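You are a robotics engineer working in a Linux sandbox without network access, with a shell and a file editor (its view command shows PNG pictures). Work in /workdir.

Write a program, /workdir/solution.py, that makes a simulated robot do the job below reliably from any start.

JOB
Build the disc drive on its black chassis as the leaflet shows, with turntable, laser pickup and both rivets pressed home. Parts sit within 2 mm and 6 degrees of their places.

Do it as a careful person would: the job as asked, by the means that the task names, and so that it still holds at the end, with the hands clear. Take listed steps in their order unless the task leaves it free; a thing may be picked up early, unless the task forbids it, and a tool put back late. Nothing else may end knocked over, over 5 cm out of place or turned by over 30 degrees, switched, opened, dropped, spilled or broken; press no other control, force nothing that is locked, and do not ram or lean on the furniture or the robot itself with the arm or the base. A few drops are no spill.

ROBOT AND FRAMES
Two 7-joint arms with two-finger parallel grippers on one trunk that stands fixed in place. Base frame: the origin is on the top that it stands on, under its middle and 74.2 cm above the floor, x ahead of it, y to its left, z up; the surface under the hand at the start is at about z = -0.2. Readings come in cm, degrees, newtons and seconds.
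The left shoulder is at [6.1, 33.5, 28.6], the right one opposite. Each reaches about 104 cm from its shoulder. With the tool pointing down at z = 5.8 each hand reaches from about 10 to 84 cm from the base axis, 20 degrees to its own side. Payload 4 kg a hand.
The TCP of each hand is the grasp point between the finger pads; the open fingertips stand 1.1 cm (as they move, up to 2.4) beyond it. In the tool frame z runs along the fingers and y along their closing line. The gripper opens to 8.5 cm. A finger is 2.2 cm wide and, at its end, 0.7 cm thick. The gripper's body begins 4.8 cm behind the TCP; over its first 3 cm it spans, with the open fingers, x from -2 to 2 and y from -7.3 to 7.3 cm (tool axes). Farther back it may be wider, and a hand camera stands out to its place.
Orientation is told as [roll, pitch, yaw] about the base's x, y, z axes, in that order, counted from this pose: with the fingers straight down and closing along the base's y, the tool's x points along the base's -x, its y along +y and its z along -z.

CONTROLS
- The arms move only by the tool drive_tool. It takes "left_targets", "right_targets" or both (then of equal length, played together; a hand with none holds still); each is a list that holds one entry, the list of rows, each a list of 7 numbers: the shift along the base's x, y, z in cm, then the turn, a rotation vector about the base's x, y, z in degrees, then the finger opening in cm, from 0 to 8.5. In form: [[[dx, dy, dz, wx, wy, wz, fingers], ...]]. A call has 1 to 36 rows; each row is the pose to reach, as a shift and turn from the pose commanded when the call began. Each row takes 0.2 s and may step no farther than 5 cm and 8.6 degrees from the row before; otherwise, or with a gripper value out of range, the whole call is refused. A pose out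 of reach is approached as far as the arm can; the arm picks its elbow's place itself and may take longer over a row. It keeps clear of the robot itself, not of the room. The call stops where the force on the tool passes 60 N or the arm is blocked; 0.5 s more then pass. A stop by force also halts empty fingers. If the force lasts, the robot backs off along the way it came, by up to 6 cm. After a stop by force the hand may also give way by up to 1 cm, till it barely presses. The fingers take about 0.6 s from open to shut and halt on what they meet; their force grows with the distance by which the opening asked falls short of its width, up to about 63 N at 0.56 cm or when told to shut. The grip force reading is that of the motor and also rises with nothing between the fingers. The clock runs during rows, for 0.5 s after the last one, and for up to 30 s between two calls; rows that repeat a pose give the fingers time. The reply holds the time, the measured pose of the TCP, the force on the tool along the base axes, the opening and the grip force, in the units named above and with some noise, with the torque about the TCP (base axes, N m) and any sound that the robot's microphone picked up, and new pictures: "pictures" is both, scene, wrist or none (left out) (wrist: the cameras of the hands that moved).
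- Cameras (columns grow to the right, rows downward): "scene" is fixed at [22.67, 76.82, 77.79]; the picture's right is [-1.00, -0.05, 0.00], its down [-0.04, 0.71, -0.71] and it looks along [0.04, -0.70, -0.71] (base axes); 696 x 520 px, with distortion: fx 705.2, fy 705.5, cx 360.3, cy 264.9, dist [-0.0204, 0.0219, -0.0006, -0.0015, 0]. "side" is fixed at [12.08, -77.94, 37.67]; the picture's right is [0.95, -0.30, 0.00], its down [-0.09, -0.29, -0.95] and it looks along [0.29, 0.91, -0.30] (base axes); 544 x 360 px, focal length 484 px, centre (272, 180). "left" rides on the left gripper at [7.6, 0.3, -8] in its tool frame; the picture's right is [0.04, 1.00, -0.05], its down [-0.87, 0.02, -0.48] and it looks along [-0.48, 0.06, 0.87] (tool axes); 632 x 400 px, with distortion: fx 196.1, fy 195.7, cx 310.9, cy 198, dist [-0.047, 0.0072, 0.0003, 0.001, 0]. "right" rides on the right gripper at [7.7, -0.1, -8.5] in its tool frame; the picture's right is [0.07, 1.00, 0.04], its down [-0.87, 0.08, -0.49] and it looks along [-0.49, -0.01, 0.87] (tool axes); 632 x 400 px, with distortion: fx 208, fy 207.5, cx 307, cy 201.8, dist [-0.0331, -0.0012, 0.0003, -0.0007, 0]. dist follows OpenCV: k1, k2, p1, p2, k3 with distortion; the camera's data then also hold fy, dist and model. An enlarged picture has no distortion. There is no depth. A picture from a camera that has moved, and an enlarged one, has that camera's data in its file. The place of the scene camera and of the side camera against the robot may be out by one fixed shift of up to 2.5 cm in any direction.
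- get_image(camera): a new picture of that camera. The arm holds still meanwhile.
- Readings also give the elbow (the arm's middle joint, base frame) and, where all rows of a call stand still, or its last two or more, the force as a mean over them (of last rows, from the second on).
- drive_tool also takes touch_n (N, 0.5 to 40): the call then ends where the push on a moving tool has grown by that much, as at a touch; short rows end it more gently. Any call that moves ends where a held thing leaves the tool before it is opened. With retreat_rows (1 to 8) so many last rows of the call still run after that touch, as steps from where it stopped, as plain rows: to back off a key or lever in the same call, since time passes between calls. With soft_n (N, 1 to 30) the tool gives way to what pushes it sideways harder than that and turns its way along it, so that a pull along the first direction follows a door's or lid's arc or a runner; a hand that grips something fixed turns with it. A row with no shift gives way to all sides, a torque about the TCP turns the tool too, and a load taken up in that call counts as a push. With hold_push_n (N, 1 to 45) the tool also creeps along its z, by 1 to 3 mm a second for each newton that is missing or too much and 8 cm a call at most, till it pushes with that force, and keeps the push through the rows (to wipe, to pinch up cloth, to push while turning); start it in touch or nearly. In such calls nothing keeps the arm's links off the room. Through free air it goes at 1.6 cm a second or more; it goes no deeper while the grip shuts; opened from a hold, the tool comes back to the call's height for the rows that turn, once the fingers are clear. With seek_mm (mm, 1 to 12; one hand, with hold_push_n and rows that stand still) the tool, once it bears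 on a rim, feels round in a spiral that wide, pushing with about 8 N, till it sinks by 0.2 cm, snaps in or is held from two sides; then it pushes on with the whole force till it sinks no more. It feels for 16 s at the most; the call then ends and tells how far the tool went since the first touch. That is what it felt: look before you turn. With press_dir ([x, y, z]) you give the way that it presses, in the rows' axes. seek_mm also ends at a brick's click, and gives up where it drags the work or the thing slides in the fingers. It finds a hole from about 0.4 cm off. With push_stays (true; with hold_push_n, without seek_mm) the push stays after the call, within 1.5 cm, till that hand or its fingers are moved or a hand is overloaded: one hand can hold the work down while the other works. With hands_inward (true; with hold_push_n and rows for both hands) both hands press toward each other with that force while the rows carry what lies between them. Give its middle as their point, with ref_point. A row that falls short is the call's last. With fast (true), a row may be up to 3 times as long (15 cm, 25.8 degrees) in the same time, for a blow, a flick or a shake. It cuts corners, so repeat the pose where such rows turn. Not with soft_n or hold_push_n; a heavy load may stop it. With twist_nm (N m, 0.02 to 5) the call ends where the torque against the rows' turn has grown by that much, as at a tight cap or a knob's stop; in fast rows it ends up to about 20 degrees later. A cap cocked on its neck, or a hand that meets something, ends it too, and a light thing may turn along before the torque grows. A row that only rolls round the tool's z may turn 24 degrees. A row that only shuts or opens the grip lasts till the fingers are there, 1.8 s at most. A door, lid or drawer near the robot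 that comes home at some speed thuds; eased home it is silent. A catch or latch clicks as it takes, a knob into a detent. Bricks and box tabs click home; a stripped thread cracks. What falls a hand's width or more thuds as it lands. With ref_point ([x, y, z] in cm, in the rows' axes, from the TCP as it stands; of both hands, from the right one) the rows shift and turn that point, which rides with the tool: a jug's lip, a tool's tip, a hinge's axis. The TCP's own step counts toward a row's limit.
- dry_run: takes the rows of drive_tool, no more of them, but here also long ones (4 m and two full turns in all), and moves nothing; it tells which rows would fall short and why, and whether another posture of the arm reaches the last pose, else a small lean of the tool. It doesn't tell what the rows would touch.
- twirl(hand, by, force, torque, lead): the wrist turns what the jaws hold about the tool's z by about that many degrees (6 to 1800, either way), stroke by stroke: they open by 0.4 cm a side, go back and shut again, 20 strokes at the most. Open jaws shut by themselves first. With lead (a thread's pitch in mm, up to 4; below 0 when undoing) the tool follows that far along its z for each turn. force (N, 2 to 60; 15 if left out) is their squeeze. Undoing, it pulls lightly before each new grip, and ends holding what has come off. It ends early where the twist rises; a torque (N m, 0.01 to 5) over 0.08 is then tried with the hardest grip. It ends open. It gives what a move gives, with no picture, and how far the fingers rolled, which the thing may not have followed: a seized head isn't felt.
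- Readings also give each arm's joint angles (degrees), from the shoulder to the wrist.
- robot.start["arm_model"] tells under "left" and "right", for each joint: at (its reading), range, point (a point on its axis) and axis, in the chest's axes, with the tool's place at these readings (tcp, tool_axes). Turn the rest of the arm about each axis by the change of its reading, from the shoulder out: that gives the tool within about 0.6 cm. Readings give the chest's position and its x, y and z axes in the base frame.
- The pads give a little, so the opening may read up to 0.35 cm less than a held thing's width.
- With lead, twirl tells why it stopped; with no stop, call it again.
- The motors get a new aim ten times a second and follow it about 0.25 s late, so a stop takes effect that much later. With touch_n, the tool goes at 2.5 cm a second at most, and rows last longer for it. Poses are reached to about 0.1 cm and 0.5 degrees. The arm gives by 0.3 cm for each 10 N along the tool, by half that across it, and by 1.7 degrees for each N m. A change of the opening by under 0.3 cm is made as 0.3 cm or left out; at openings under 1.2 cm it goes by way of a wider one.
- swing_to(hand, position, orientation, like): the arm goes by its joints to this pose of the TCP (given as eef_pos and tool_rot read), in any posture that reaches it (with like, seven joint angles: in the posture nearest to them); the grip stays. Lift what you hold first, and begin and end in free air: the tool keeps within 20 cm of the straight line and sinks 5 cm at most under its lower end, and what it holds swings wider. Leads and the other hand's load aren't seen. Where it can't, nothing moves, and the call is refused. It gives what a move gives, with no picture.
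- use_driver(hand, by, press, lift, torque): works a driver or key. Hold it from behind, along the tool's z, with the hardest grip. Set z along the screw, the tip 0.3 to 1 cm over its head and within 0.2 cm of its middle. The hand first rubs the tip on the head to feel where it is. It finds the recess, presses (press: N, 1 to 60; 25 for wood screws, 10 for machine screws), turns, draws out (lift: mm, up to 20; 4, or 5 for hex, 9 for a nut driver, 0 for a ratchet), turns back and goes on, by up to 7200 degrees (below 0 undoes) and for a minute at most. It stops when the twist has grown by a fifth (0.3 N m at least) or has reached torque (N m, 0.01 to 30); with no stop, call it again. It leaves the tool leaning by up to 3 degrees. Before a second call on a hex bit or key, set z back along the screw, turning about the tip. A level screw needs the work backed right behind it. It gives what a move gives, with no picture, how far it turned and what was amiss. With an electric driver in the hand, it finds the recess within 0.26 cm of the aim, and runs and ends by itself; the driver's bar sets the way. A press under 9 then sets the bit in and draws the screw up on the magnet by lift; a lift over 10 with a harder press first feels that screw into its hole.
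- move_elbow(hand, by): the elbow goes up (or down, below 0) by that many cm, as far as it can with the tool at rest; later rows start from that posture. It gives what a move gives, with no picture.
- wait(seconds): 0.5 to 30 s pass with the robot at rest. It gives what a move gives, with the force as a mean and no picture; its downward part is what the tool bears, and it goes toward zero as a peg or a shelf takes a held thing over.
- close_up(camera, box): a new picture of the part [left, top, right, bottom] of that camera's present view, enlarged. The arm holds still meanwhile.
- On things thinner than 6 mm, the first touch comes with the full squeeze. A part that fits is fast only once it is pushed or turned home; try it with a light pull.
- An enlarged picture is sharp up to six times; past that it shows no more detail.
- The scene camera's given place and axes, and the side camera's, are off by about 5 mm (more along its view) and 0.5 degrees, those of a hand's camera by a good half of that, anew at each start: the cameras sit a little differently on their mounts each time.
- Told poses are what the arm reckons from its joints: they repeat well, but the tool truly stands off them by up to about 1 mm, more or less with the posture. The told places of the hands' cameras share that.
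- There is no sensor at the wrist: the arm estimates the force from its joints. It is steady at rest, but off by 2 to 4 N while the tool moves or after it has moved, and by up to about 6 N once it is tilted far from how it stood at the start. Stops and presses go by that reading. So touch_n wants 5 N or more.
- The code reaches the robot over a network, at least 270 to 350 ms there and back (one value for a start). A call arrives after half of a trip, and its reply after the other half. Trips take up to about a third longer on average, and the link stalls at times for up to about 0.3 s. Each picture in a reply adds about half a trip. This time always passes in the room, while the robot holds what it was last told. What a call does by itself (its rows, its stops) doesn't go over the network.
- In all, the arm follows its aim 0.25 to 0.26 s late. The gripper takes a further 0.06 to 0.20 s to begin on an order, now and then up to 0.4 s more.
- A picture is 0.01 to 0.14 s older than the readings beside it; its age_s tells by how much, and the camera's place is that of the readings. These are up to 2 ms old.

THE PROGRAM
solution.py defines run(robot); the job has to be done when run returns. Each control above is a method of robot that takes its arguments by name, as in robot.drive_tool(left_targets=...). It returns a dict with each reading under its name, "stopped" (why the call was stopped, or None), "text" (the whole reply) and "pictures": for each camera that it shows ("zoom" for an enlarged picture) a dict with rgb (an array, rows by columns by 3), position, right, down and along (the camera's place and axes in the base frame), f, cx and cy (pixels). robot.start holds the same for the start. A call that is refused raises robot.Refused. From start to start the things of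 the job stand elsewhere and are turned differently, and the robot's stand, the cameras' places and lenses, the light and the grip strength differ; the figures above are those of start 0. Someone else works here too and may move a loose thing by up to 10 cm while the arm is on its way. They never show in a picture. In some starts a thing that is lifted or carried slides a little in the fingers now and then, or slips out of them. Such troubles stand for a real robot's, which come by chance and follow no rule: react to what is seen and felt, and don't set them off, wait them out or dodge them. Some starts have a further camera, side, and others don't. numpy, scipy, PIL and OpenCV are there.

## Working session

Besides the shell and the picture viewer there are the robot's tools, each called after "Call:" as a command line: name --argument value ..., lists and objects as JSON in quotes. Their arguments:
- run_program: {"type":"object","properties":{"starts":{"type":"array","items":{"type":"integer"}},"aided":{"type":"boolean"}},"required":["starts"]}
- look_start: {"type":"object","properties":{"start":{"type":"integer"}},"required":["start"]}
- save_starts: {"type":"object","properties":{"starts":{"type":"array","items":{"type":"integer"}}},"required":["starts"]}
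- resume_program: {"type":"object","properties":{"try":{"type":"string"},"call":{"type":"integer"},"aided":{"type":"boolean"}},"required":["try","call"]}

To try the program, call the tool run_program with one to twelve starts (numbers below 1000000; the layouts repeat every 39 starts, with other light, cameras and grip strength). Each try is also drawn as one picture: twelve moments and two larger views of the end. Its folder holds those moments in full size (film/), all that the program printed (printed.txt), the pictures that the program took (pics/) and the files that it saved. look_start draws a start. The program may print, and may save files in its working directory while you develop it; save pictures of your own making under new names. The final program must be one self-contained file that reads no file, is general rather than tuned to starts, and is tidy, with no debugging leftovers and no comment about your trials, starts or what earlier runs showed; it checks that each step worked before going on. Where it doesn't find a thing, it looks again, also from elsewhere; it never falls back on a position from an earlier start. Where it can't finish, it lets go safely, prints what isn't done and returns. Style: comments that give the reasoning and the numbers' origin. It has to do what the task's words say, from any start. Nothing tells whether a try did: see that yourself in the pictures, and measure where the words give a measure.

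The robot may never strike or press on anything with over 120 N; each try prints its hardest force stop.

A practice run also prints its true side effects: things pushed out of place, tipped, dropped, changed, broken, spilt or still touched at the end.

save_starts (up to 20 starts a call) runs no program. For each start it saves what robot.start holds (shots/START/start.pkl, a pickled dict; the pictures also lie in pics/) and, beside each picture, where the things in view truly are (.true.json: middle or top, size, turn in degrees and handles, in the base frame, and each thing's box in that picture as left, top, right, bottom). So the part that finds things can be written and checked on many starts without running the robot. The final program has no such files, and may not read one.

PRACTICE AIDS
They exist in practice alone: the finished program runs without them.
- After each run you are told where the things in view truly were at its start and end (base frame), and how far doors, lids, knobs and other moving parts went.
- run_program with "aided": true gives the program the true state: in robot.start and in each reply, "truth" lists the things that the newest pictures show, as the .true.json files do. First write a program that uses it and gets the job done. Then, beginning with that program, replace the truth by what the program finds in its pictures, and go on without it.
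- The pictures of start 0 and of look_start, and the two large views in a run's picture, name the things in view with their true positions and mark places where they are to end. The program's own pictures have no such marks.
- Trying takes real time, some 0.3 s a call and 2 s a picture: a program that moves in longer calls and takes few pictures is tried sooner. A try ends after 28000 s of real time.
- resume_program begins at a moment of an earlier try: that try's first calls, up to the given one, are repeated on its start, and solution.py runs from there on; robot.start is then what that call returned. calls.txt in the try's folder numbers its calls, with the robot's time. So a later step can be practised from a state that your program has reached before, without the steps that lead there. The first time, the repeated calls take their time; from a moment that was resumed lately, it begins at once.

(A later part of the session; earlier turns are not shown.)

Call:
run_program --starts '[1,2,3,4,5,6,9,11,12,20,22,30]'

```text
start 1: the program ran to its end; ended at 485 s after 160 calls; force stops 0; side effects: none; picture: runs/012_start1/film.png
truly, at the start (base frame, cm): rubber damper middle [50.5, 14.6, -0.3], turned -47.0 degrees; rubber damper middle [19.7, 22.3, -0.3], turned -6.0 degrees; rubber damper middle [27.0, 10.8, 0.6], turned 13.0 degrees; rubber damper middle [25.5, 18.9, 0.6], turned -8.0 degrees; motor frame middle [37.4, -27.5, 0.8], turned 138.0 degrees; large gear middle [46.6, 16.7, 0.8], turned -18.0 degrees; double gear middle [32.9, 11.5, 1.1], turned -55.0 degrees; belt pulley middle [42.7, 5.7, 1.0], turned 135.0 degrees; clamp bridge middle [22.8, -27.4, 0.5], turned -177.0 degrees; disc clamper middle [19.0, 6.2,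 0.5], turned 33.0 degrees; laser pickup middle [15.1, -38.4, -0.2], turned 54.0 degrees; disc turntable middle [27.6, -28.2, 0.6], turned 103.0 degrees; push rivet middle [16.3, -20.5, -0.3], turned -141.0 degrees; push rivet middle [37.2, 16.7, 0.6], turned -174.0 degrees; drive chassis middle [33.9, -9.1, 2.8], turned -94.0 degrees; teal job board middle [33.0, -9.0, 0.3], turned -94.0 degrees
truly, at the end (base frame, cm): rubber damper middle [50.5, 14.6, -0.3], turned -47.0 degrees; rubber damper middle [19.7, 22.3, -0.3], turned -6.0 degrees; rubber damper middle [27.0, 10.8, 0.6], turned 13.0 degrees; rubber damper middle [25.5, 18.9, 0.6], turned -8.0 degrees; motor frame middle [37.4, -27.5, 0.8], turned 138.0 degrees; large gear middle [31.1, -3.0, 2.0], turned -25.0 degrees; double gear middle [34.1, -2.1, 2.2], turned -49.0 degrees; belt pulley middle [36.5, -3.4, 2.9], turned 155.0 degrees; clamp bridge middle [22.8, -27.4, 0.5], turned -177.0 degrees; disc clamper middle [19.0, 6.2, 0.5], turned 33.0 degrees; laser pickup middle [15.1, -38.4, -0.2], turned 54.0 degrees; disc turntable middle [27.6, -28.2, 0.6], turned 103.0 degrees; push rivet middle [16.3, -20.5, -0.3], turned -141.0 degrees; push rivet middle [37.2, 16.6, 0.6], turned -84.0 degrees; small disc player middle [51.5, -66.5, 2.4], turned -94.0 degrees; white signal plug middle [34.0, -70.2, 0.5], turned 55.0 degrees
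Trying again: the fingers can't get at the rear blue damper.
Trying again: the fingers can't get at the rear blue damper.
Trying again: the fingers can't get at the rear blue damper.
Trying again: the fingers can't get at the rear blue damper.
Trying again: the fingers can't get at the rear blue damper.
Trying again: the fingers can't get at the rear blue damper.
Trying again: the fingers can't get at the rear blue damper.
Trying again: the fingers can't get at the rear blue damper.
Stopped: the rear blue damper couldn't be fitted.
Not done: rear blue damper, front blue damper, rear orange damper, front orange damper, motor frame, turntable, laser pickup, clamp bridge, disc clamper, rear rivet, front rivet.

start 2: the program ran to its end; ended at 749 s after 423 calls; force stops 0; side effects: none; picture: runs/012_start2/film.png
truly, at the start (base frame, cm): rubber damper middle [31.1, 12.9, 0.0], turned -59.0 degrees; rubber damper middle [40.6, 8.2, 0.9], turned -88.0 degrees; rubber damper middle [27.1, 7.0, 0.9], turned 49.0 degrees; rubber damper middle [30.0, -4.0, 0.9], turned -77.0 degrees; motor frame middle [41.6, -38.9, 1.1], turned -36.0 degrees; large gear middle [48.9, 9.2, 1.1], turned 55.0 degrees; double gear middle [42.1, 1.3, 1.4], turned -15.0 degrees; belt pulley middle [36.1, -0.9, 1.3], turned 106.0 degrees; clamp bridge middle [24.7, -33.8, 0.7], turned -179.0 degrees; disc clamper middle [26.0, 0.7, 1.2], turned -61.0 degrees; laser pickup middle [30.1, -37.3, 0.9], turned -48.0 degrees; disc turntable middle [20.1, -21.7, 0.8], turned -52.0 degrees; push rivet middle [20.0, 3.2, 0.4], turned -18.0 degrees; push rivet middle [17.5, -7.6, -0.1], turned -36.0 degrees; disc drive leaflet middle [61.6, -17.9, 12.4], turned -94.0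 degrees; drive chassis middle [35.8, -17.4, 3.2], turned -92.0 degrees
truly, at the end (base frame, cm): rubber damper middle [33.8, -15.6, 2.1], turned -118.0 degrees; rubber damper middle [37.8, -15.7, 2.1], turned -118.0 degrees; rubber damper middle [37.5, -24.8, 2.1], turned 49.0 degrees; rubber damper middle [33.5, -24.7, 2.1], turned -72.0 degrees; motor frame middle [35.7, -20.2, 3.6], turned -92.0 degrees; large gear middle [32.6, -11.2, 2.3], turned 54.0 degrees; double gear middle [35.7, -10.1, 2.6], turned -44.0 degrees; belt pulley middle [38.2, -11.4, 3.3], turned 120.0 degrees; clamp bridge middle [35.7, -17.4, 6.1], turned -92.0 degrees; disc clamper middle [35.7, -17.4, 6.2], turned -8.0 degrees; laser pickup middle [35.6, -21.8, 4.5], turned -92.0 degrees; disc turntable middle [35.8, -17.5, 4.4], turned -61.0 degrees; push rivet middle [34.3, 1.4, 0.8], turned -31.0 degrees; push rivet middle [17.5, -7.6, -0.1], turned -36.0 degrees; green signal plug middle [37.3, -66.9, -0.2], turned 86.0 degrees; green signal plug middle [35.0, -62.9, -0.2], turned 119.0 degrees
Trying again: the large gear isn't where it was.
Trying again: the right hand found no way to its goal.
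Trying again: the right hand found no way to its goal.
Trying again: the right hand found no way to its goal.
Trying again: the right hand found no way to its goal.
Trying again: the right hand found no way to its goal.
Trying again: the right hand found no way to its goal.
Stopped: the rear rivet couldn't be fitted.
Not done: rear rivet, front rivet.

start 3: the program ran to its end; ended at 524 s after 262 calls; force stops 0; side effects: none; picture: runs/012_start3/film.png
truly, at the start (base frame, cm): rubber damper middle [19.9, 21.1, 1.4], turned -44.0 degrees; rubber damper middle [16.6, 32.4, 1.4], turned -163.0 degrees; rubber damper middle [23.7, 34.7, 0.5], turned 123.0 degrees; rubber damper middle [13.5, 35.2, 0.5], turned 54.0 degrees; motor frame middle [34.5, -14.7, 1.6], turned 87.0 degrees; large gear middle [38.2, 29.2, 1.6], turned 146.0 degrees; double gear middle [40.3, 19.9, 1.9], turned 71.0 degrees; belt pulley middle [16.0, 3.5, 1.8], turned 128.0 degrees; clamp bridge middle [18.0, -13.5, 1.2], turned -178.0 degrees; disc clamper middle [31.4, 18.9, 1.7], turned -13.0 degrees; laser pickup middle [12.2, 11.6, 0.9], turned -54.0 degrees; disc turntable middle [27.3, -19.6, 1.3], turned -129.0 degrees; push rivet middle [19.1, 16.5, 1.3], turned -99.0 degrees; push rivet middle [10.9, -17.7, 0.4], turned -124.0 degrees; disc drive leaflet middle [55.5, 2.7, 13.7], turned -92.0 degrees; drive chassis middle [29.4, 3.6, 3.7], turned -92.0 degrees
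truly, at the end (base frame, cm): rubber damper middle [31.5, 5.3, 2.6], turned 14.0 degrees; rubber damper middle [27.5, 5.5, 2.6], turned -169.0 degrees; rubber damper middle [23.7, 34.7, 0.5], turned 123.0 degrees; rubber damper middle [13.5, 35.2, 0.5], turned 54.0 degrees; motor frame middle [34.5, -14.7, 1.6], turned 87.0 degrees; large gear middle [26.2, 9.9, 2.8], turned 154.0 degrees; double gear middle [29.3, 11.0, 3.1], turned 74.0 degrees; belt pulley middle [32.0, 9.7, 3.8], turned 144.0 degrees; clamp bridge middle [18.0, -13.5, 1.2], turned -178.0 degrees; disc clamper middle [31.4, 18.9, 1.7], turned -13.0 degrees; laser pickup middle [12.2, 11.6, 0.9], turned -54.0 degrees; disc turntable middle [27.3, -19.6, 1.3], turned -129.0 degrees; push rivet middle [19.2, 16.4, 1.3], turned -15.0 degrees; push rivet middle [10.9, -17.7, 0.4], turned -124.0 degrees; yellow signal plug middle [33.6, -65.9, 0.3], turned 44.0 degrees; home theatre amplifier middle [48.4, -80.6, 4.7], turned -92.0 degrees
Trying again: the right hand found no way to its goal.
Trying again: the right hand found no way to its goal.
Trying again: the right hand found no way to its goal.
Trying again: the right hand found no way to its goal.
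Trying again: the right hand found no way to its goal.
Trying again: the right hand found no way to its goal.
Trying again: the right hand found no way to its goal.
Trying again: the right hand found no way to its goal.
Trying again: the right hand found no way to its goal.
Trying again: the right hand found no way to its goal.
Trying again: the right hand found no way to its goal.
Trying again: the right hand found no way to its goal.
Stopped: the rear orange damper couldn't be fitted.
Not done: rear orange damper, front orange damper, motor frame, turntable, laser pickup, clamp bridge, disc clamper, rear rivet, front rivet.

start 4: the program ran to its end; ended at 747 s after 432 calls; force stops 0; side effects: none; picture: runs/012_start4/film.png
truly, at the start (base frame, cm): rubber damper middle [15.5, 27.2, 0.0], turned 150.0 degrees; rubber damper middle [17.8, 17.6, 0.8], turned 46.0 degrees; rubber damper middle [27.1, 22.7, 0.8], turned -90.0 degrees; rubber damper middle [26.5, 16.2, 0.8], turned -124.0 degrees; motor frame middle [42.3, -19.3, 1.0], turned -86.0 degrees; large gear middle [38.7, 21.1, 1.1], turned 139.0 degrees; double gear middle [39.2, 15.2, 1.3], turned 78.0 degrees; belt pulley middle [32.5, 19.0, 1.2], turned 20.0 degrees; clamp bridge middle [22.0, -18.4, 0.7], turned 179.0 degrees; disc clamper middle [20.4, -2.5, 1.1], turned 26.0 degrees; laser pickup middle [33.1, -15.4, 0.9], turned 108.0 degrees; disc turntable middle [29.8, -21.6, 0.8], turned 174.0 degrees; push rivet middle [20.9, -10.8, 0.8], turned -127.0 degrees; push rivet middle [17.9, 22.1, 0.8], turned -18.0 degrees; disc drive leaflet middle [58.0, 2.1, 12.2], turned -87.0 degrees; drive chassis middle [32.5, -0.3, 3.0], turned -88.0 degrees
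truly, at the end (base frame, cm): rubber damper middle [34.3, 1.5, 2.0], turned -138.0 degrees; rubber damper middle [30.6, 1.4, 2.0], turned -8.0 degrees; rubber damper middle [34.6, -7.1, 2.0], turned -95.0 degrees; rubber damper middle [30.8, -7.3, 2.0], turned -126.0 degrees; motor frame middle [32.6, -2.9, 3.5], turned -89.0 degrees; large gear middle [29.2, 5.4, 2.2], turned 160.0 degrees; double gear middle [32.0, 6.7, 2.4], turned 90.0 degrees; belt pulley middle [34.5, 5.6, 3.1], turned 18.0 degrees; clamp bridge middle [32.5, -0.3, 5.8], turned 92.0 degrees; disc clamper middle [32.5, -0.3, 5.9], turned 116.0 degrees; laser pickup middle [32.6, -4.4, 4.2], turned -88.0 degrees; disc turntable middle [32.5, -0.2, 4.2], turned 178.0 degrees; push rivet middle [27.6, -0.4, 5.5], turned -137.0 degrees; push rivet middle [37.4, -0.1, 5.5], turned -63.0 degrees; yellow signal plug middle [41.6, -64.4, -0.1], turned 116.0 degrees; white signal plug middle [35.2, -58.9, -0.1], turned 95.0 degrees
The drive is built.

start 5: the program ran to its end; ended at 837 s after 480 calls; force stops 0; side effects: none; picture: runs/012_start5/film.png
truly, at the start (base frame, cm): rubber damper middle [21.3, 16.1, 0.9], turned 12.0 degrees; rubber damper middle [29.1, 20.2, 0.9], turned -173.0 degrees; rubber damper middle [25.5, 15.2, 0.9], turned 67.0 degrees; rubber damper middle [32.2, 25.8, 0.0], turned -141.0 degrees; motor frame middle [35.0, -24.7, 1.1], turned -108.0 degrees; large gear middle [44.1, 21.4, 1.1], turned -73.0 degrees; double gear middle [41.0, 16.9, 1.4], turned 175.0 degrees; belt pulley middle [17.3, -5.9, 1.3], turned 85.0 degrees; clamp bridge middle [20.0, -20.5, 0.7], turned 176.0 degrees; disc clamper middle [41.2, 8.9, 1.2],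 turned -106.0 degrees; laser pickup middle [25.2, -27.6, 0.9], turned 178.0 degrees; disc turntable middle [28.8, -33.8, 0.0], turned 150.0 degrees; push rivet middle [29.9, 12.8, 0.8], turned 174.0 degrees; push rivet middle [12.9, -16.2, 0.4], turned 74.0 degrees; disc drive leaflet middle [55.5, -9.3, 12.2], turned -93.0 degrees; drive chassis middle [30.5, -3.1, 3.1], turned -94.0 degrees
truly, at the end (base frame, cm): rubber damper middle [32.5, -1.5, 2.0], turned -94.0 degrees; rubber damper middle [28.7, -1.3, 2.0], turned -159.0 degrees; rubber damper middle [28.1, -10.0, 2.0], turned 60.0 degrees; rubber damper middle [31.8, -10.2, 2.0], turned -139.0 degrees; motor frame middle [30.2, -5.8, 3.5], turned -94.0 degrees; large gear middle [27.7, 3.0, 2.3], turned -98.0 degrees; double gear middle [30.7, 3.9, 2.5], turned -174.0 degrees; belt pulley middle [33.1, 2.6, 3.2], turned 86.0 degrees; clamp bridge middle [30.5, -3.1, 5.9], turned -94.0 degrees; disc clamper middle [30.4, -3.1, 6.0], turned -177.0 degrees; laser pickup middle [30.1, -7.3, 4.4], turned -94.0 degrees; disc turntable middle [30.4, -3.1, 4.3], turned 151.0 degrees; push rivet middle [35.4, -3.5, 5.6], turned -138.0 degrees; push rivet middle [25.5, -2.7, 5.6], turned 167.0 degrees; small disc player middle [48.5, -59.0, 2.7], turned -94.0 degrees; yellow signal plug middle [33.0, -67.1, -0.1], turned 132.0 degrees
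Trying again: the motor frame isn't where it was.
Trying again: the rear rivet isn't where it was.
The drive is built.

start 6: the program ran to its end; ended at 839 s after 379 calls; force stops 0; side effects: none; picture: runs/012_start6/film.png
truly, at the start (base frame, cm): rubber damper middle [27.0, 1.2, 1.3], turned 44.0 degrees; rubber damper middle [23.5, 10.3, 1.3], turned -24.0 degrees; rubber damper middle [18.2, -0.1, 0.4], turned -3.0 degrees; rubber damper middle [48.1, 8.6, 1.3], turned -171.0 degrees; motor frame middle [43.8, -36.8, 1.5], turned 99.0 degrees; large gear middle [27.9, -44.1, 1.6], turned -61.0 degrees; double gear middle [46.5, -4.9, 1.8], turned -9.0 degrees; belt pulley middle [32.8, 4.8, 1.7], turned 113.0 degrees; clamp bridge middle [24.5, -35.6, 1.2], turned 36.0 degrees; disc clamper middle [17.8, -18.5, 0.7], turned -7.0 degrees; laser pickup middle [36.3, -40.1, 1.3], turned 95.0 degrees; disc turntable middle [28.2, 11.5, 1.3], turned -37.0 degrees; push rivet middle [22.8, -14.8, 1.3], turned -36.0 degrees; push rivet middle [25.2, -10.8, 1.3], turned 126.0 degrees; disc drive leaflet middle [60.9, -17.5, 12.2], turned -91.0 degrees; drive chassis middle [35.3, -15.5, 3.6], turned -91.0 degrees
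truly, at the end (base frame, cm): rubber damper middle [33.3, -13.6, 2.5], turned 42.0 degrees; rubber damper middle [37.3, -13.7, 2.5], turned -53.0 degrees; rubber damper middle [33.1, -22.8, 2.5], turned -1.0 degrees; rubber damper middle [37.1, -22.9, 2.5], turned -168.0 degrees; motor frame middle [35.2, -18.2, 4.1], turned -91.0 degrees; large gear middle [32.0, -9.2, 2.7], turned -67.0 degrees; double gear middle [35.1, -8.1, 3.0], turned -8.0 degrees; belt pulley middle [37.7, -9.3, 3.7], turned 90.0 degrees; clamp bridge middle [35.3, -15.5, 6.5], turned 89.0 degrees; disc clamper middle [35.3, -15.5, 6.7], turned 66.0 degrees; laser pickup middle [35.2, -19.8, 4.8], turned -91.0 degrees; disc turntable middle [35.3, -15.4, 4.8], turned -90.0 degrees; push rivet middle [22.9, -14.7, 1.3], turned 54.0 degrees; push rivet middle [25.3, -10.7, 1.3], turned 36.0 degrees; green signal plug middle [37.3, -69.2, 0.3], turned 52.0 degrees; green signal plug middle [37.3, -60.8, 0.3], turned 101.0 degrees
Trying again: the fingers can't get at the rear rivet.
Trying again: the fingers can't get at the rear rivet.
Trying again: the fingers can't get at the rear rivet.
Trying again: the fingers can't get at the rear rivet.
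Trying again: the fingers can't get at the rear rivet.
Trying again: the fingers can't get at the rear rivet.
Trying again: the fingers can't get at the rear rivet.
Trying again: the fingers can't get at the rear rivet.
Stopped: the rear rivet couldn't be fitted.
Not done: rear rivet, front rivet.

start 9: the program ran to its end; ended at 808 s after 434 calls; force stops 0; side effects: none; picture: runs/012_start9/film.png
truly, at the start (base frame, cm): rubber damper middle [27.8, 17.5, 1.3], turned -167.0 degrees; rubber damper middle [17.8, 11.6, 0.3], turned 72.0 degrees; rubber damper middle [17.3, 19.5, 0.3], turned -18.0 degrees; rubber damper middle [26.4, 24.5, 1.3], turned -150.0 degrees; motor frame middle [44.5, -19.6, 1.5], turned 74.0 degrees; large gear middle [39.5, 30.0, 1.1], turned 122.0 degrees; double gear middle [31.9, 21.6, 1.8], turned -86.0 degrees; belt pulley middle [46.7, 14.5, 1.7], turned -85.0 degrees; clamp bridge middle [27.2, -20.5, 1.1], turned 175.0 degrees; disc clamper middle [22.8, 13.7, 1.6], turned 6.0 degrees; laser pickup middle [21.4, -33.1, 0.8], turned -10.0 degrees; disc turntable middle [38.2, -26.6, 1.2], turned -180.0 degrees; push rivet middle [25.1, 1.5, 1.2], turned 17.0 degrees; push rivet middle [20.2, -24.1, 0.3], turned -112.0 degrees; drive chassis middle [35.9, -1.3, 3.6], turned -85.0 degrees; teal job board middle [34.9, -1.3, 1.0], turned -85.0 degrees
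truly, at the end (base frame, cm): rubber damper middle [33.8, 0.4, 2.5], turned 142.0 degrees; rubber damper middle [37.8, 0.7, 2.5], turned 117.0 degrees; rubber damper middle [34.5, -8.9, 2.5], turned -19.0 degrees; rubber damper middle [38.6, -8.5, 2.5], turned -156.0 degrees; motor frame middle [36.1, -4.1, 4.1], turned -85.0 degrees; large gear middle [32.0, 4.7, 2.7], turned 115.0 degrees; double gear middle [35.0, 6.2, 3.0], turned -83.0 degrees; belt pulley middle [37.8, 5.1, 3.7], turned -102.0 degrees; clamp bridge middle [36.0, -1.3, 6.5], turned 95.0 degrees; disc clamper middle [35.9, -1.3, 6.7], turned 11.0 degrees; laser pickup middle [36.3, -5.7, 4.9], turned -85.0 degrees; disc turntable middle [35.9, -1.3, 4.8], turned -112.0 degrees; push rivet middle [30.7, -1.7, 6.7], turned -166.0 degrees; push rivet middle [41.2, -0.8, 6.3], turned -14.0 degrees; yellow signal lead middle [32.7, -69.2, -0.1]; yellow signal plug middle [46.7, -62.5, 0.2], turned 97.0 degrees
Trying again: the rear orange damper isn't where it was.
The drive is built.

start 11: the program ran to its end; ended at 629 s after 232 calls; force stops 0; side effects: none; picture: runs/012_start11/film.png
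truly, at the start (base frame, cm): rubber damper middle [15.2, 28.5, 0.1], turned 92.0 degrees; rubber damper middle [21.3, 33.3, 0.9], turned -143.0 degrees; rubber damper middle [40.0, 37.5, 0.0], turned -174.0 degrees; rubber damper middle [17.0, 33.2, 0.9], turned -93.0 degrees; motor frame middle [41.3, -12.0, 1.1], turned 92.0 degrees; large gear middle [46.8, 33.4, 1.1], turned 54.0 degrees; double gear middle [41.3, 27.7, 1.4], turned 127.0 degrees; belt pulley middle [23.4, 0.6, 1.3], turned 69.0 degrees; clamp bridge middle [24.3, -12.9, 0.7], turned 177.0 degrees; disc clamper middle [30.8, 27.4, 1.2], turned 136.0 degrees; laser pickup middle [28.1, -23.3, 0.9], turned 31.0 degrees; disc turntable middle [33.5, -12.6, 0.8], turned -144.0 degrees; push rivet middle [32.1, 23.1, 0.8], turned 169.0 degrees; push rivet middle [21.3, 19.6, 0.8], turned 149.0 degrees; drive chassis middle [34.3, 6.3, 3.2], turned -87.0 degrees; teal job board middle [33.3, 6.3, 0.6], turned -87.0 degrees
truly, at the end (base frame, cm): rubber damper middle [32.2, 8.0, 2.1], turned -63.0 degrees; rubber damper middle [36.3, 8.3, 2.1], turned -70.0 degrees; rubber damper middle [40.0, 37.5, 0.0], turned -174.0 degrees; rubber damper middle [17.0, 33.2, 0.9], turned -93.0 degrees; motor frame middle [41.3, -12.0, 1.1], turned 92.0 degrees; large gear middle [30.6, 12.4, 2.3], turned 49.0 degrees; double gear middle [33.6, 13.8, 2.6], turned 97.0 degrees; belt pulley middle [36.3, 12.7, 3.3], turned 62.0 degrees; clamp bridge middle [24.3, -12.9, 0.7], turned 177.0 degrees; disc clamper middle [30.8, 27.4, 1.2], turned 136.0 degrees; laser pickup middle [28.1, -23.3, 0.9], turned 31.0 degrees; disc turntable middle [33.5, -12.6, 0.8], turned -144.0 degrees; push rivet middle [32.1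, 23.2, 0.8], turned 79.0 degrees; push rivet middle [21.4, 19.7, 0.8], turned 59.0 degrees; yellow signal plug middle [44.3, -67.2, -0.2], turned 45.0 degrees; red signal plug middle [44.7, -70.9, -0.2], turned 93.0 degrees
Trying again: the double gear isn't where it was.
Trying again: the front blue damper didn't stay in its seat.
Trying again: the fingers can't get at the front blue damper.
Trying again: the fingers can't get at the front blue damper.
Trying again: the fingers can't get at the front blue damper.
Trying again: the fingers can't get at the front blue damper.
Trying again: the fingers can't get at the front blue damper.
Trying again: the fingers can't get at the front blue damper.
Trying again: the fingers can't get at the front blue damper.
Stopped: the front blue damper couldn't be fitted.
Not done: front blue damper, rear orange damper, front orange damper, motor frame, turntable, laser pickup, clamp bridge, disc clamper, rear rivet, front rivet.

start 12: the program ran to its end; ended at 1026 s after 510 calls; force stops 0; side effects: none; picture: runs/012_start12/film.png
truly, at the start (base frame, cm): rubber damper middle [22.3, 15.7, 0.7], turned 28.0 degrees; rubber damper middle [36.0, 26.4, -0.2], turned -117.0 degrees; rubber damper middle [29.2, 12.1, 0.7], turned 82.0 degrees; rubber damper middle [16.5, 21.9, -0.2], turned 53.0 degrees; motor frame middle [47.0, -21.0, 0.9], turned -76.0 degrees; large gear middle [41.6, 25.4, 0.9], turned -92.0 degrees; double gear middle [36.9, 16.6, 1.2], turned 96.0 degrees; belt pulley middle [22.4, -6.8, 1.1], turned 3.0 degrees; clamp bridge middle [27.9, -24.5, 0.5], turned -164.0 degrees; disc clamper middle [33.1, 19.5, 1.0], turned -5.0 degrees; laser pickup middle [33.7, -34.5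, -0.2], turned 22.0 degrees; disc turntable middle [23.6, -11.2, 0.6], turned -68.0 degrees; push rivet middle [25.2, 1.5, 0.6], turned 58.0 degrees; push rivet middle [23.2, 22.9, 0.6], turned -178.0 degrees; drive chassis middle [35.8, -3.3, 2.9], turned -84.0 degrees; teal job board middle [34.8, -3.4, 0.4], turned -84.0 degrees
truly, at the end (base frame, cm): rubber damper middle [37.6, -1.3, 1.9], turned 46.0 degrees; rubber damper middle [33.7, -1.8, 1.9], turned 138.0 degrees; rubber damper middle [34.7, -10.8, 1.9], turned 82.0 degrees; rubber damper middle [38.6, -10.3, 1.9], turned 41.0 degrees; motor frame middle [36.1, -6.1, 3.4], turned -84.0 degrees; large gear middle [31.8, 2.4, 2.1], turned -108.0 degrees; double gear middle [34.7, 3.9, 2.3], turned 85.0 degrees; belt pulley middle [37.5, 3.0, 3.1], turned -10.0 degrees; clamp bridge middle [35.9, -3.3, 5.8], turned -84.0 degrees; disc clamper middle [35.9, -3.4, 6.0], turned -72.0 degrees; laser pickup middle [36.3, -7.7, 4.1], turned -84.0 degrees; disc turntable middle [35.9, -3.3, 4.2], turned -69.0 degrees; push rivet middle [25.2, 1.5, 0.6], turned 148.0 degrees; push rivet middle [40.9, -2.8, 5.5], turned 121.0 degrees; white signal lead middle [38.3, -62.0, -0.7]; yellow signal plug middle [43.8, -70.5, -0.4], turned 50.0 degrees
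Trying again: the right hand stopped on its way: stopped in row 8 (right hand): the held thing left the tool; the commanded pose is now the measured one.
Trying again: the right hand stopped on its way: stopped in row 4 (right hand): the held thing left the tool; the commanded pose is now the measured one.
Trying again: the front rivet isn't where it was.
Trying again: the fingers can't get at the front rivet.
Trying again: the fingers can't get at the front rivet.
Trying again: the fingers can't get at the front rivet.
Trying again: the fingers can't get at the front rivet.
Trying again: the fingers can't get at the front rivet.
Trying again: the fingers can't get at the front rivet.
Trying again: the fingers can't get at the front rivet.
Stopped: the front rivet couldn't be fitted.
Not done: front rivet.

start 20: the program ran to its end; ended at 1001 s after 606 calls; force stops 0; side effects: none; picture: runs/012_start20/film.png
truly, at the start (base frame, cm): rubber damper middle [30.6, 30.7, 0.6], turned 82.0 degrees; rubber damper middle [25.0, 18.9, 0.6], turned 127.0 degrees; rubber damper middle [27.2, 31.2, 0.6], turned 91.0 degrees; rubber damper middle [44.8, 27.8, 0.6], turned 157.0 degrees; motor frame middle [41.1, -17.4, 0.8], turned -88.0 degrees; large gear middle [48.6, 31.4, 0.9], turned -8.0 degrees; double gear middle [39.5, 22.2, 1.1], turned 79.0 degrees; belt pulley middle [47.9, 8.4, 1.0], turned -53.0 degrees; clamp bridge middle [21.0, -16.4, 0.5], turned 66.0 degrees; disc clamper middle [18.7, -26.3, 0.1], turned 100.0 degrees; laser pickup middle [33.2, -12.2, 0.7], turned 53.0 degrees; disc turntable middle [37.0, -26.9, -0.3], turned -61.0 degrees; push rivet middle [28.4, 18.0, 0.6], turned -97.0 degrees; push rivet middle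 [22.0, 5.9, 0.6], turned -108.0 degrees; drive chassis middle [34.8, 3.8, 3.0], turned -91.0 degrees; teal job board middle [33.8, 3.9, 0.3], turned -91.0 degrees
truly, at the end (base frame, cm): rubber damper middle [36.8, 5.6, 1.9], turned -87.0 degrees; rubber damper middle [32.8, 5.6, 1.8], turned 132.0 degrees; rubber damper middle [33.5, -4.0, 1.9], turned 87.0 degrees; rubber damper middle [32.6, -3.5, 3.4], turned 113.0 degrees; motor frame middle [34.8, 1.2, 4.3], turned -91.0 degrees; large gear middle [31.5, 10.1, 2.1], turned -12.0 degrees; double gear middle [34.7, 11.3, 2.4], turned 78.0 degrees; belt pulley middle [37.3, 10.0, 3.1], turned -43.0 degrees; clamp bridge middle [21.0, -16.4, 0.5], turned 66.0 degrees; disc clamper middle [18.7, -26.3, 0.1], turned 100.0 degrees; laser pickup middle [33.2, -12.3, 0.7], turned 53.0 degrees; disc turntable middle [34.9, 4.2, 4.7], turned 3.0 degrees; push rivet middle [28.5, 18.0, 0.6], turned -24.0 degrees; push rivet middle [22.0, 5.8, 0.6], turned -85.0 degrees; yellow signal plug middle [39.4, -68.2, -0.4], turned 90.0 degrees; yellow signal plug middle [42.6, -68.0, -0.4], turned 54.0 degrees
Trying again: the front orange damper didn't stay in its seat.
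Trying again: the motor frame doesn't go in.
Trying again: the turntable doesn't go in.
Trying again: the turntable didn't stay in its seat.
Trying again: the turntable doesn't go in.
Trying again: the turntable didn't stay in its seat.
Trying again: the turntable doesn't go in.
Trying again: the turntable doesn't go in.
Trying again: the turntable didn't stay in its seat.
Trying again: the turntable didn't stay in its seat.
Stopped: the turntable couldn't be fitted.
Not done: turntable, laser pickup, clamp bridge, disc clamper, rear rivet, front rivet.

start 22: the program ran to its end; ended at 727 s after 434 calls; force stops 0; side effects: none; picture: runs/012_start22/film.png
truly, at the start (base frame, cm): rubber damper middle [33.2, 9.6, 0.9], turned -145.0 degrees; rubber damper middle [41.1, 23.6, 0.0], turned 177.0 degrees; rubber damper middle [22.4, 13.2, 0.9], turned -113.0 degrees; rubber damper middle [53.2, 16.8, 0.1], turned 88.0 degrees; motor frame middle [41.6, -27.0, 1.1], turned -67.0 degrees; large gear middle [48.7, 22.1, 1.2], turned 69.0 degrees; double gear middle [47.4, -1.5, 1.4], turned 67.0 degrees; belt pulley middle [29.7, 17.1, 1.3], turned 97.0 degrees; clamp bridge middle [24.6, -26.6, 0.8], turned 173.0 degrees; disc clamper middle [47.0, 11.8, 1.2], turned 168.0 degrees; laser pickup middle [30.8, -28.0, 0.9], turned -65.0 degrees; disc turntable middle [34.2, -35.4, 0.9], turned 15.0 degrees; push rivet middle [24.4, 17.0, 0.9], turned 130.0 degrees; push rivet middle [34.3, -22.1, 0.9], turned -80.0 degrees; drive chassis middle [35.8, -7.1, 3.3], turned -93.0 degrees; teal job board middle [34.8, -7.0, 0.6], turned -93.0 degrees
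truly, at the end (base frame, cm): rubber damper middle [33.9, -5.1, 2.2], turned -166.0 degrees; rubber damper middle [38.0, -5.4, 2.2], turned -59.0 degrees; rubber damper middle [37.4, -14.8, 2.2], turned -116.0 degrees; rubber damper middle [33.3, -14.6, 2.2], turned 81.0 degrees; motor frame middle [35.6, -9.9, 3.8], turned -94.0 degrees; large gear middle [32.6, -0.5, 2.4], turned 77.0 degrees; double gear middle [35.9, 0.6, 2.7], turned 92.0 degrees; belt pulley middle [38.5, -0.8, 3.4], turned 92.0 degrees; clamp bridge middle [35.8, -7.1, 6.3], turned 87.0 degrees; disc clamper middle [35.8, -7.2, 6.5], turned -138.0 degrees; laser pickup middle [35.5, -11.6, 4.5], turned -93.0 degrees; disc turntable middle [35.8, -7.1, 4.6], turned 19.0 degrees; push rivet middle [41.2, -7.4, 6.0], turned 92.0 degrees; push rivet middle [30.5, -6.8, 6.1], turned -60.0 degrees; white signal plug middle [37.0, -63.5, -0.2], turned 113.0 degrees; white signal plug middle [35.7, -70.6, -0.2], turned 103.0 degrees
Trying again: the front orange damper isn't where it was.
Trying again: the rear rivet isn't where it was.
The drive is built.

start 30: the program ran to its end; ended at 496 s after 226 calls; force stops 0; side effects: none; picture: runs/012_start30/film.png
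truly, at the start (base frame, cm): rubber damper middle [32.2, 27.9, 1.4], turned -180.0 degrees; rubber damper middle [27.4, 19.6, 1.4], turned -16.0 degrees; rubber damper middle [14.5, 32.0, 0.6], turned 12.0 degrees; rubber damper middle [23.8, 31.5, 0.7], turned -174.0 degrees; motor frame middle [42.8, -13.5, 1.6], turned 63.0 degrees; large gear middle [41.3, 34.4, 1.2], turned 27.0 degrees; double gear middle [45.5, -2.4, 1.9], turned 68.0 degrees; belt pulley middle [41.8, 27.3, 1.8], turned 150.0 degrees; clamp bridge middle [27.2, -15.4, 1.3], turned 170.0 degrees; disc clamper middle [25.2, -4.4, 1.7], turned 17.0 degrees; laser pickup middle [19.4, -18.7, 0.6], turned 50.0 degrees; disc turntable middle [33.9, -27.0, 0.5], turned -175.0 degrees; push rivet middle [22.5, 0.3, 1.4], turned 172.0 degrees; push rivet middle [20.9, 15.6, 1.4], turned 150.0 degrees; drive chassis middle [34.5, 3.6, 3.6], turned -84.0 degrees; teal job board middle [33.5, 3.5, 1.1], turned -84.0 degrees
truly, at the end (base frame, cm): rubber damper middle [37.2, 6.1, 2.9], turned 118.0 degrees; rubber damper middle [27.4, 19.6, 1.4], turned -16.0 degrees; rubber damper middle [14.5, 32.0, 0.6], turned 12.0 degrees; rubber damper middle [23.8, 31.5, 0.7], turned -174.0 degrees; motor frame middle [42.8, -13.5, 1.6], turned 63.0 degrees; large gear middle [30.6, 9.1, 2.8], turned 33.0 degrees; double gear middle [33.4, 10.6, 3.1], turned 59.0 degrees; belt pulley middle [36.1, 9.7, 3.8], turned 159.0 degrees; clamp bridge middle [27.2, -15.4, 1.3], turned 170.0 degrees; disc clamper middle [25.2, -4.4, 1.7], turned 17.0 degrees; laser pickup middle [19.4, -18.7, 0.6], turned 50.0 degrees; disc turntable middle [33.9, -27.0, 0.5], turned -175.0 degrees; push rivet middle [22.5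, 0.4, 1.4], turned 85.0 degrees; push rivet middle [20.9, 15.7, 1.4], turned 63.0 degrees; yellow signal plug middle [43.1, -65.7, 0.5], turned 42.0 degrees; yellow signal lead middle [33.3, -62.8, 0.2]
Trying again: the rear blue damper isn't where it was.
Trying again: the rear blue damper didn't stay in its seat.
Trying again: the rear blue damper isn't where it was.
Trying again: the fingers can't get at the rear blue damper.
Trying again: the rear blue damper isn't where it was.
Trying again: the fingers can't get at the rear blue damper.
Trying again: the rear blue damper isn't where it was.
Trying again: the fingers can't get at the rear blue damper.
Stopped: the rear blue damper couldn't be fitted.
Not done: rear blue damper, front blue damper, rear orange damper, front orange damper, motor frame, turntable, laser pickup, clamp bridge, disc clamper, rear rivet, front rivet.
```

```bash
cd /workdir && wc -l dev/src/*.py && ls runs | tail -20
```

```text
   88 dev/src/00_head.py
  170 dev/src/10_shape.py
  147 dev/src/20_parts.py
  274 dev/src/30_vision.py
  247 dev/src/40_arm.py
  144 dev/src/50_room.py
  128 dev/src/60_setup.py
  166 dev/src/70_survey.py
  122 dev/src/80_plan.py
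  235 dev/src/90_job.py
 1721 total
009_start71
009_start73
010_start0
010_start46
010_start61
011_start0
011_start46
011_start61
012_start1
012_start11
012_start12
012_start2
012_start20
012_start22
012_start3
012_start30
012_start4
012_start5
012_start6
012_start9
```

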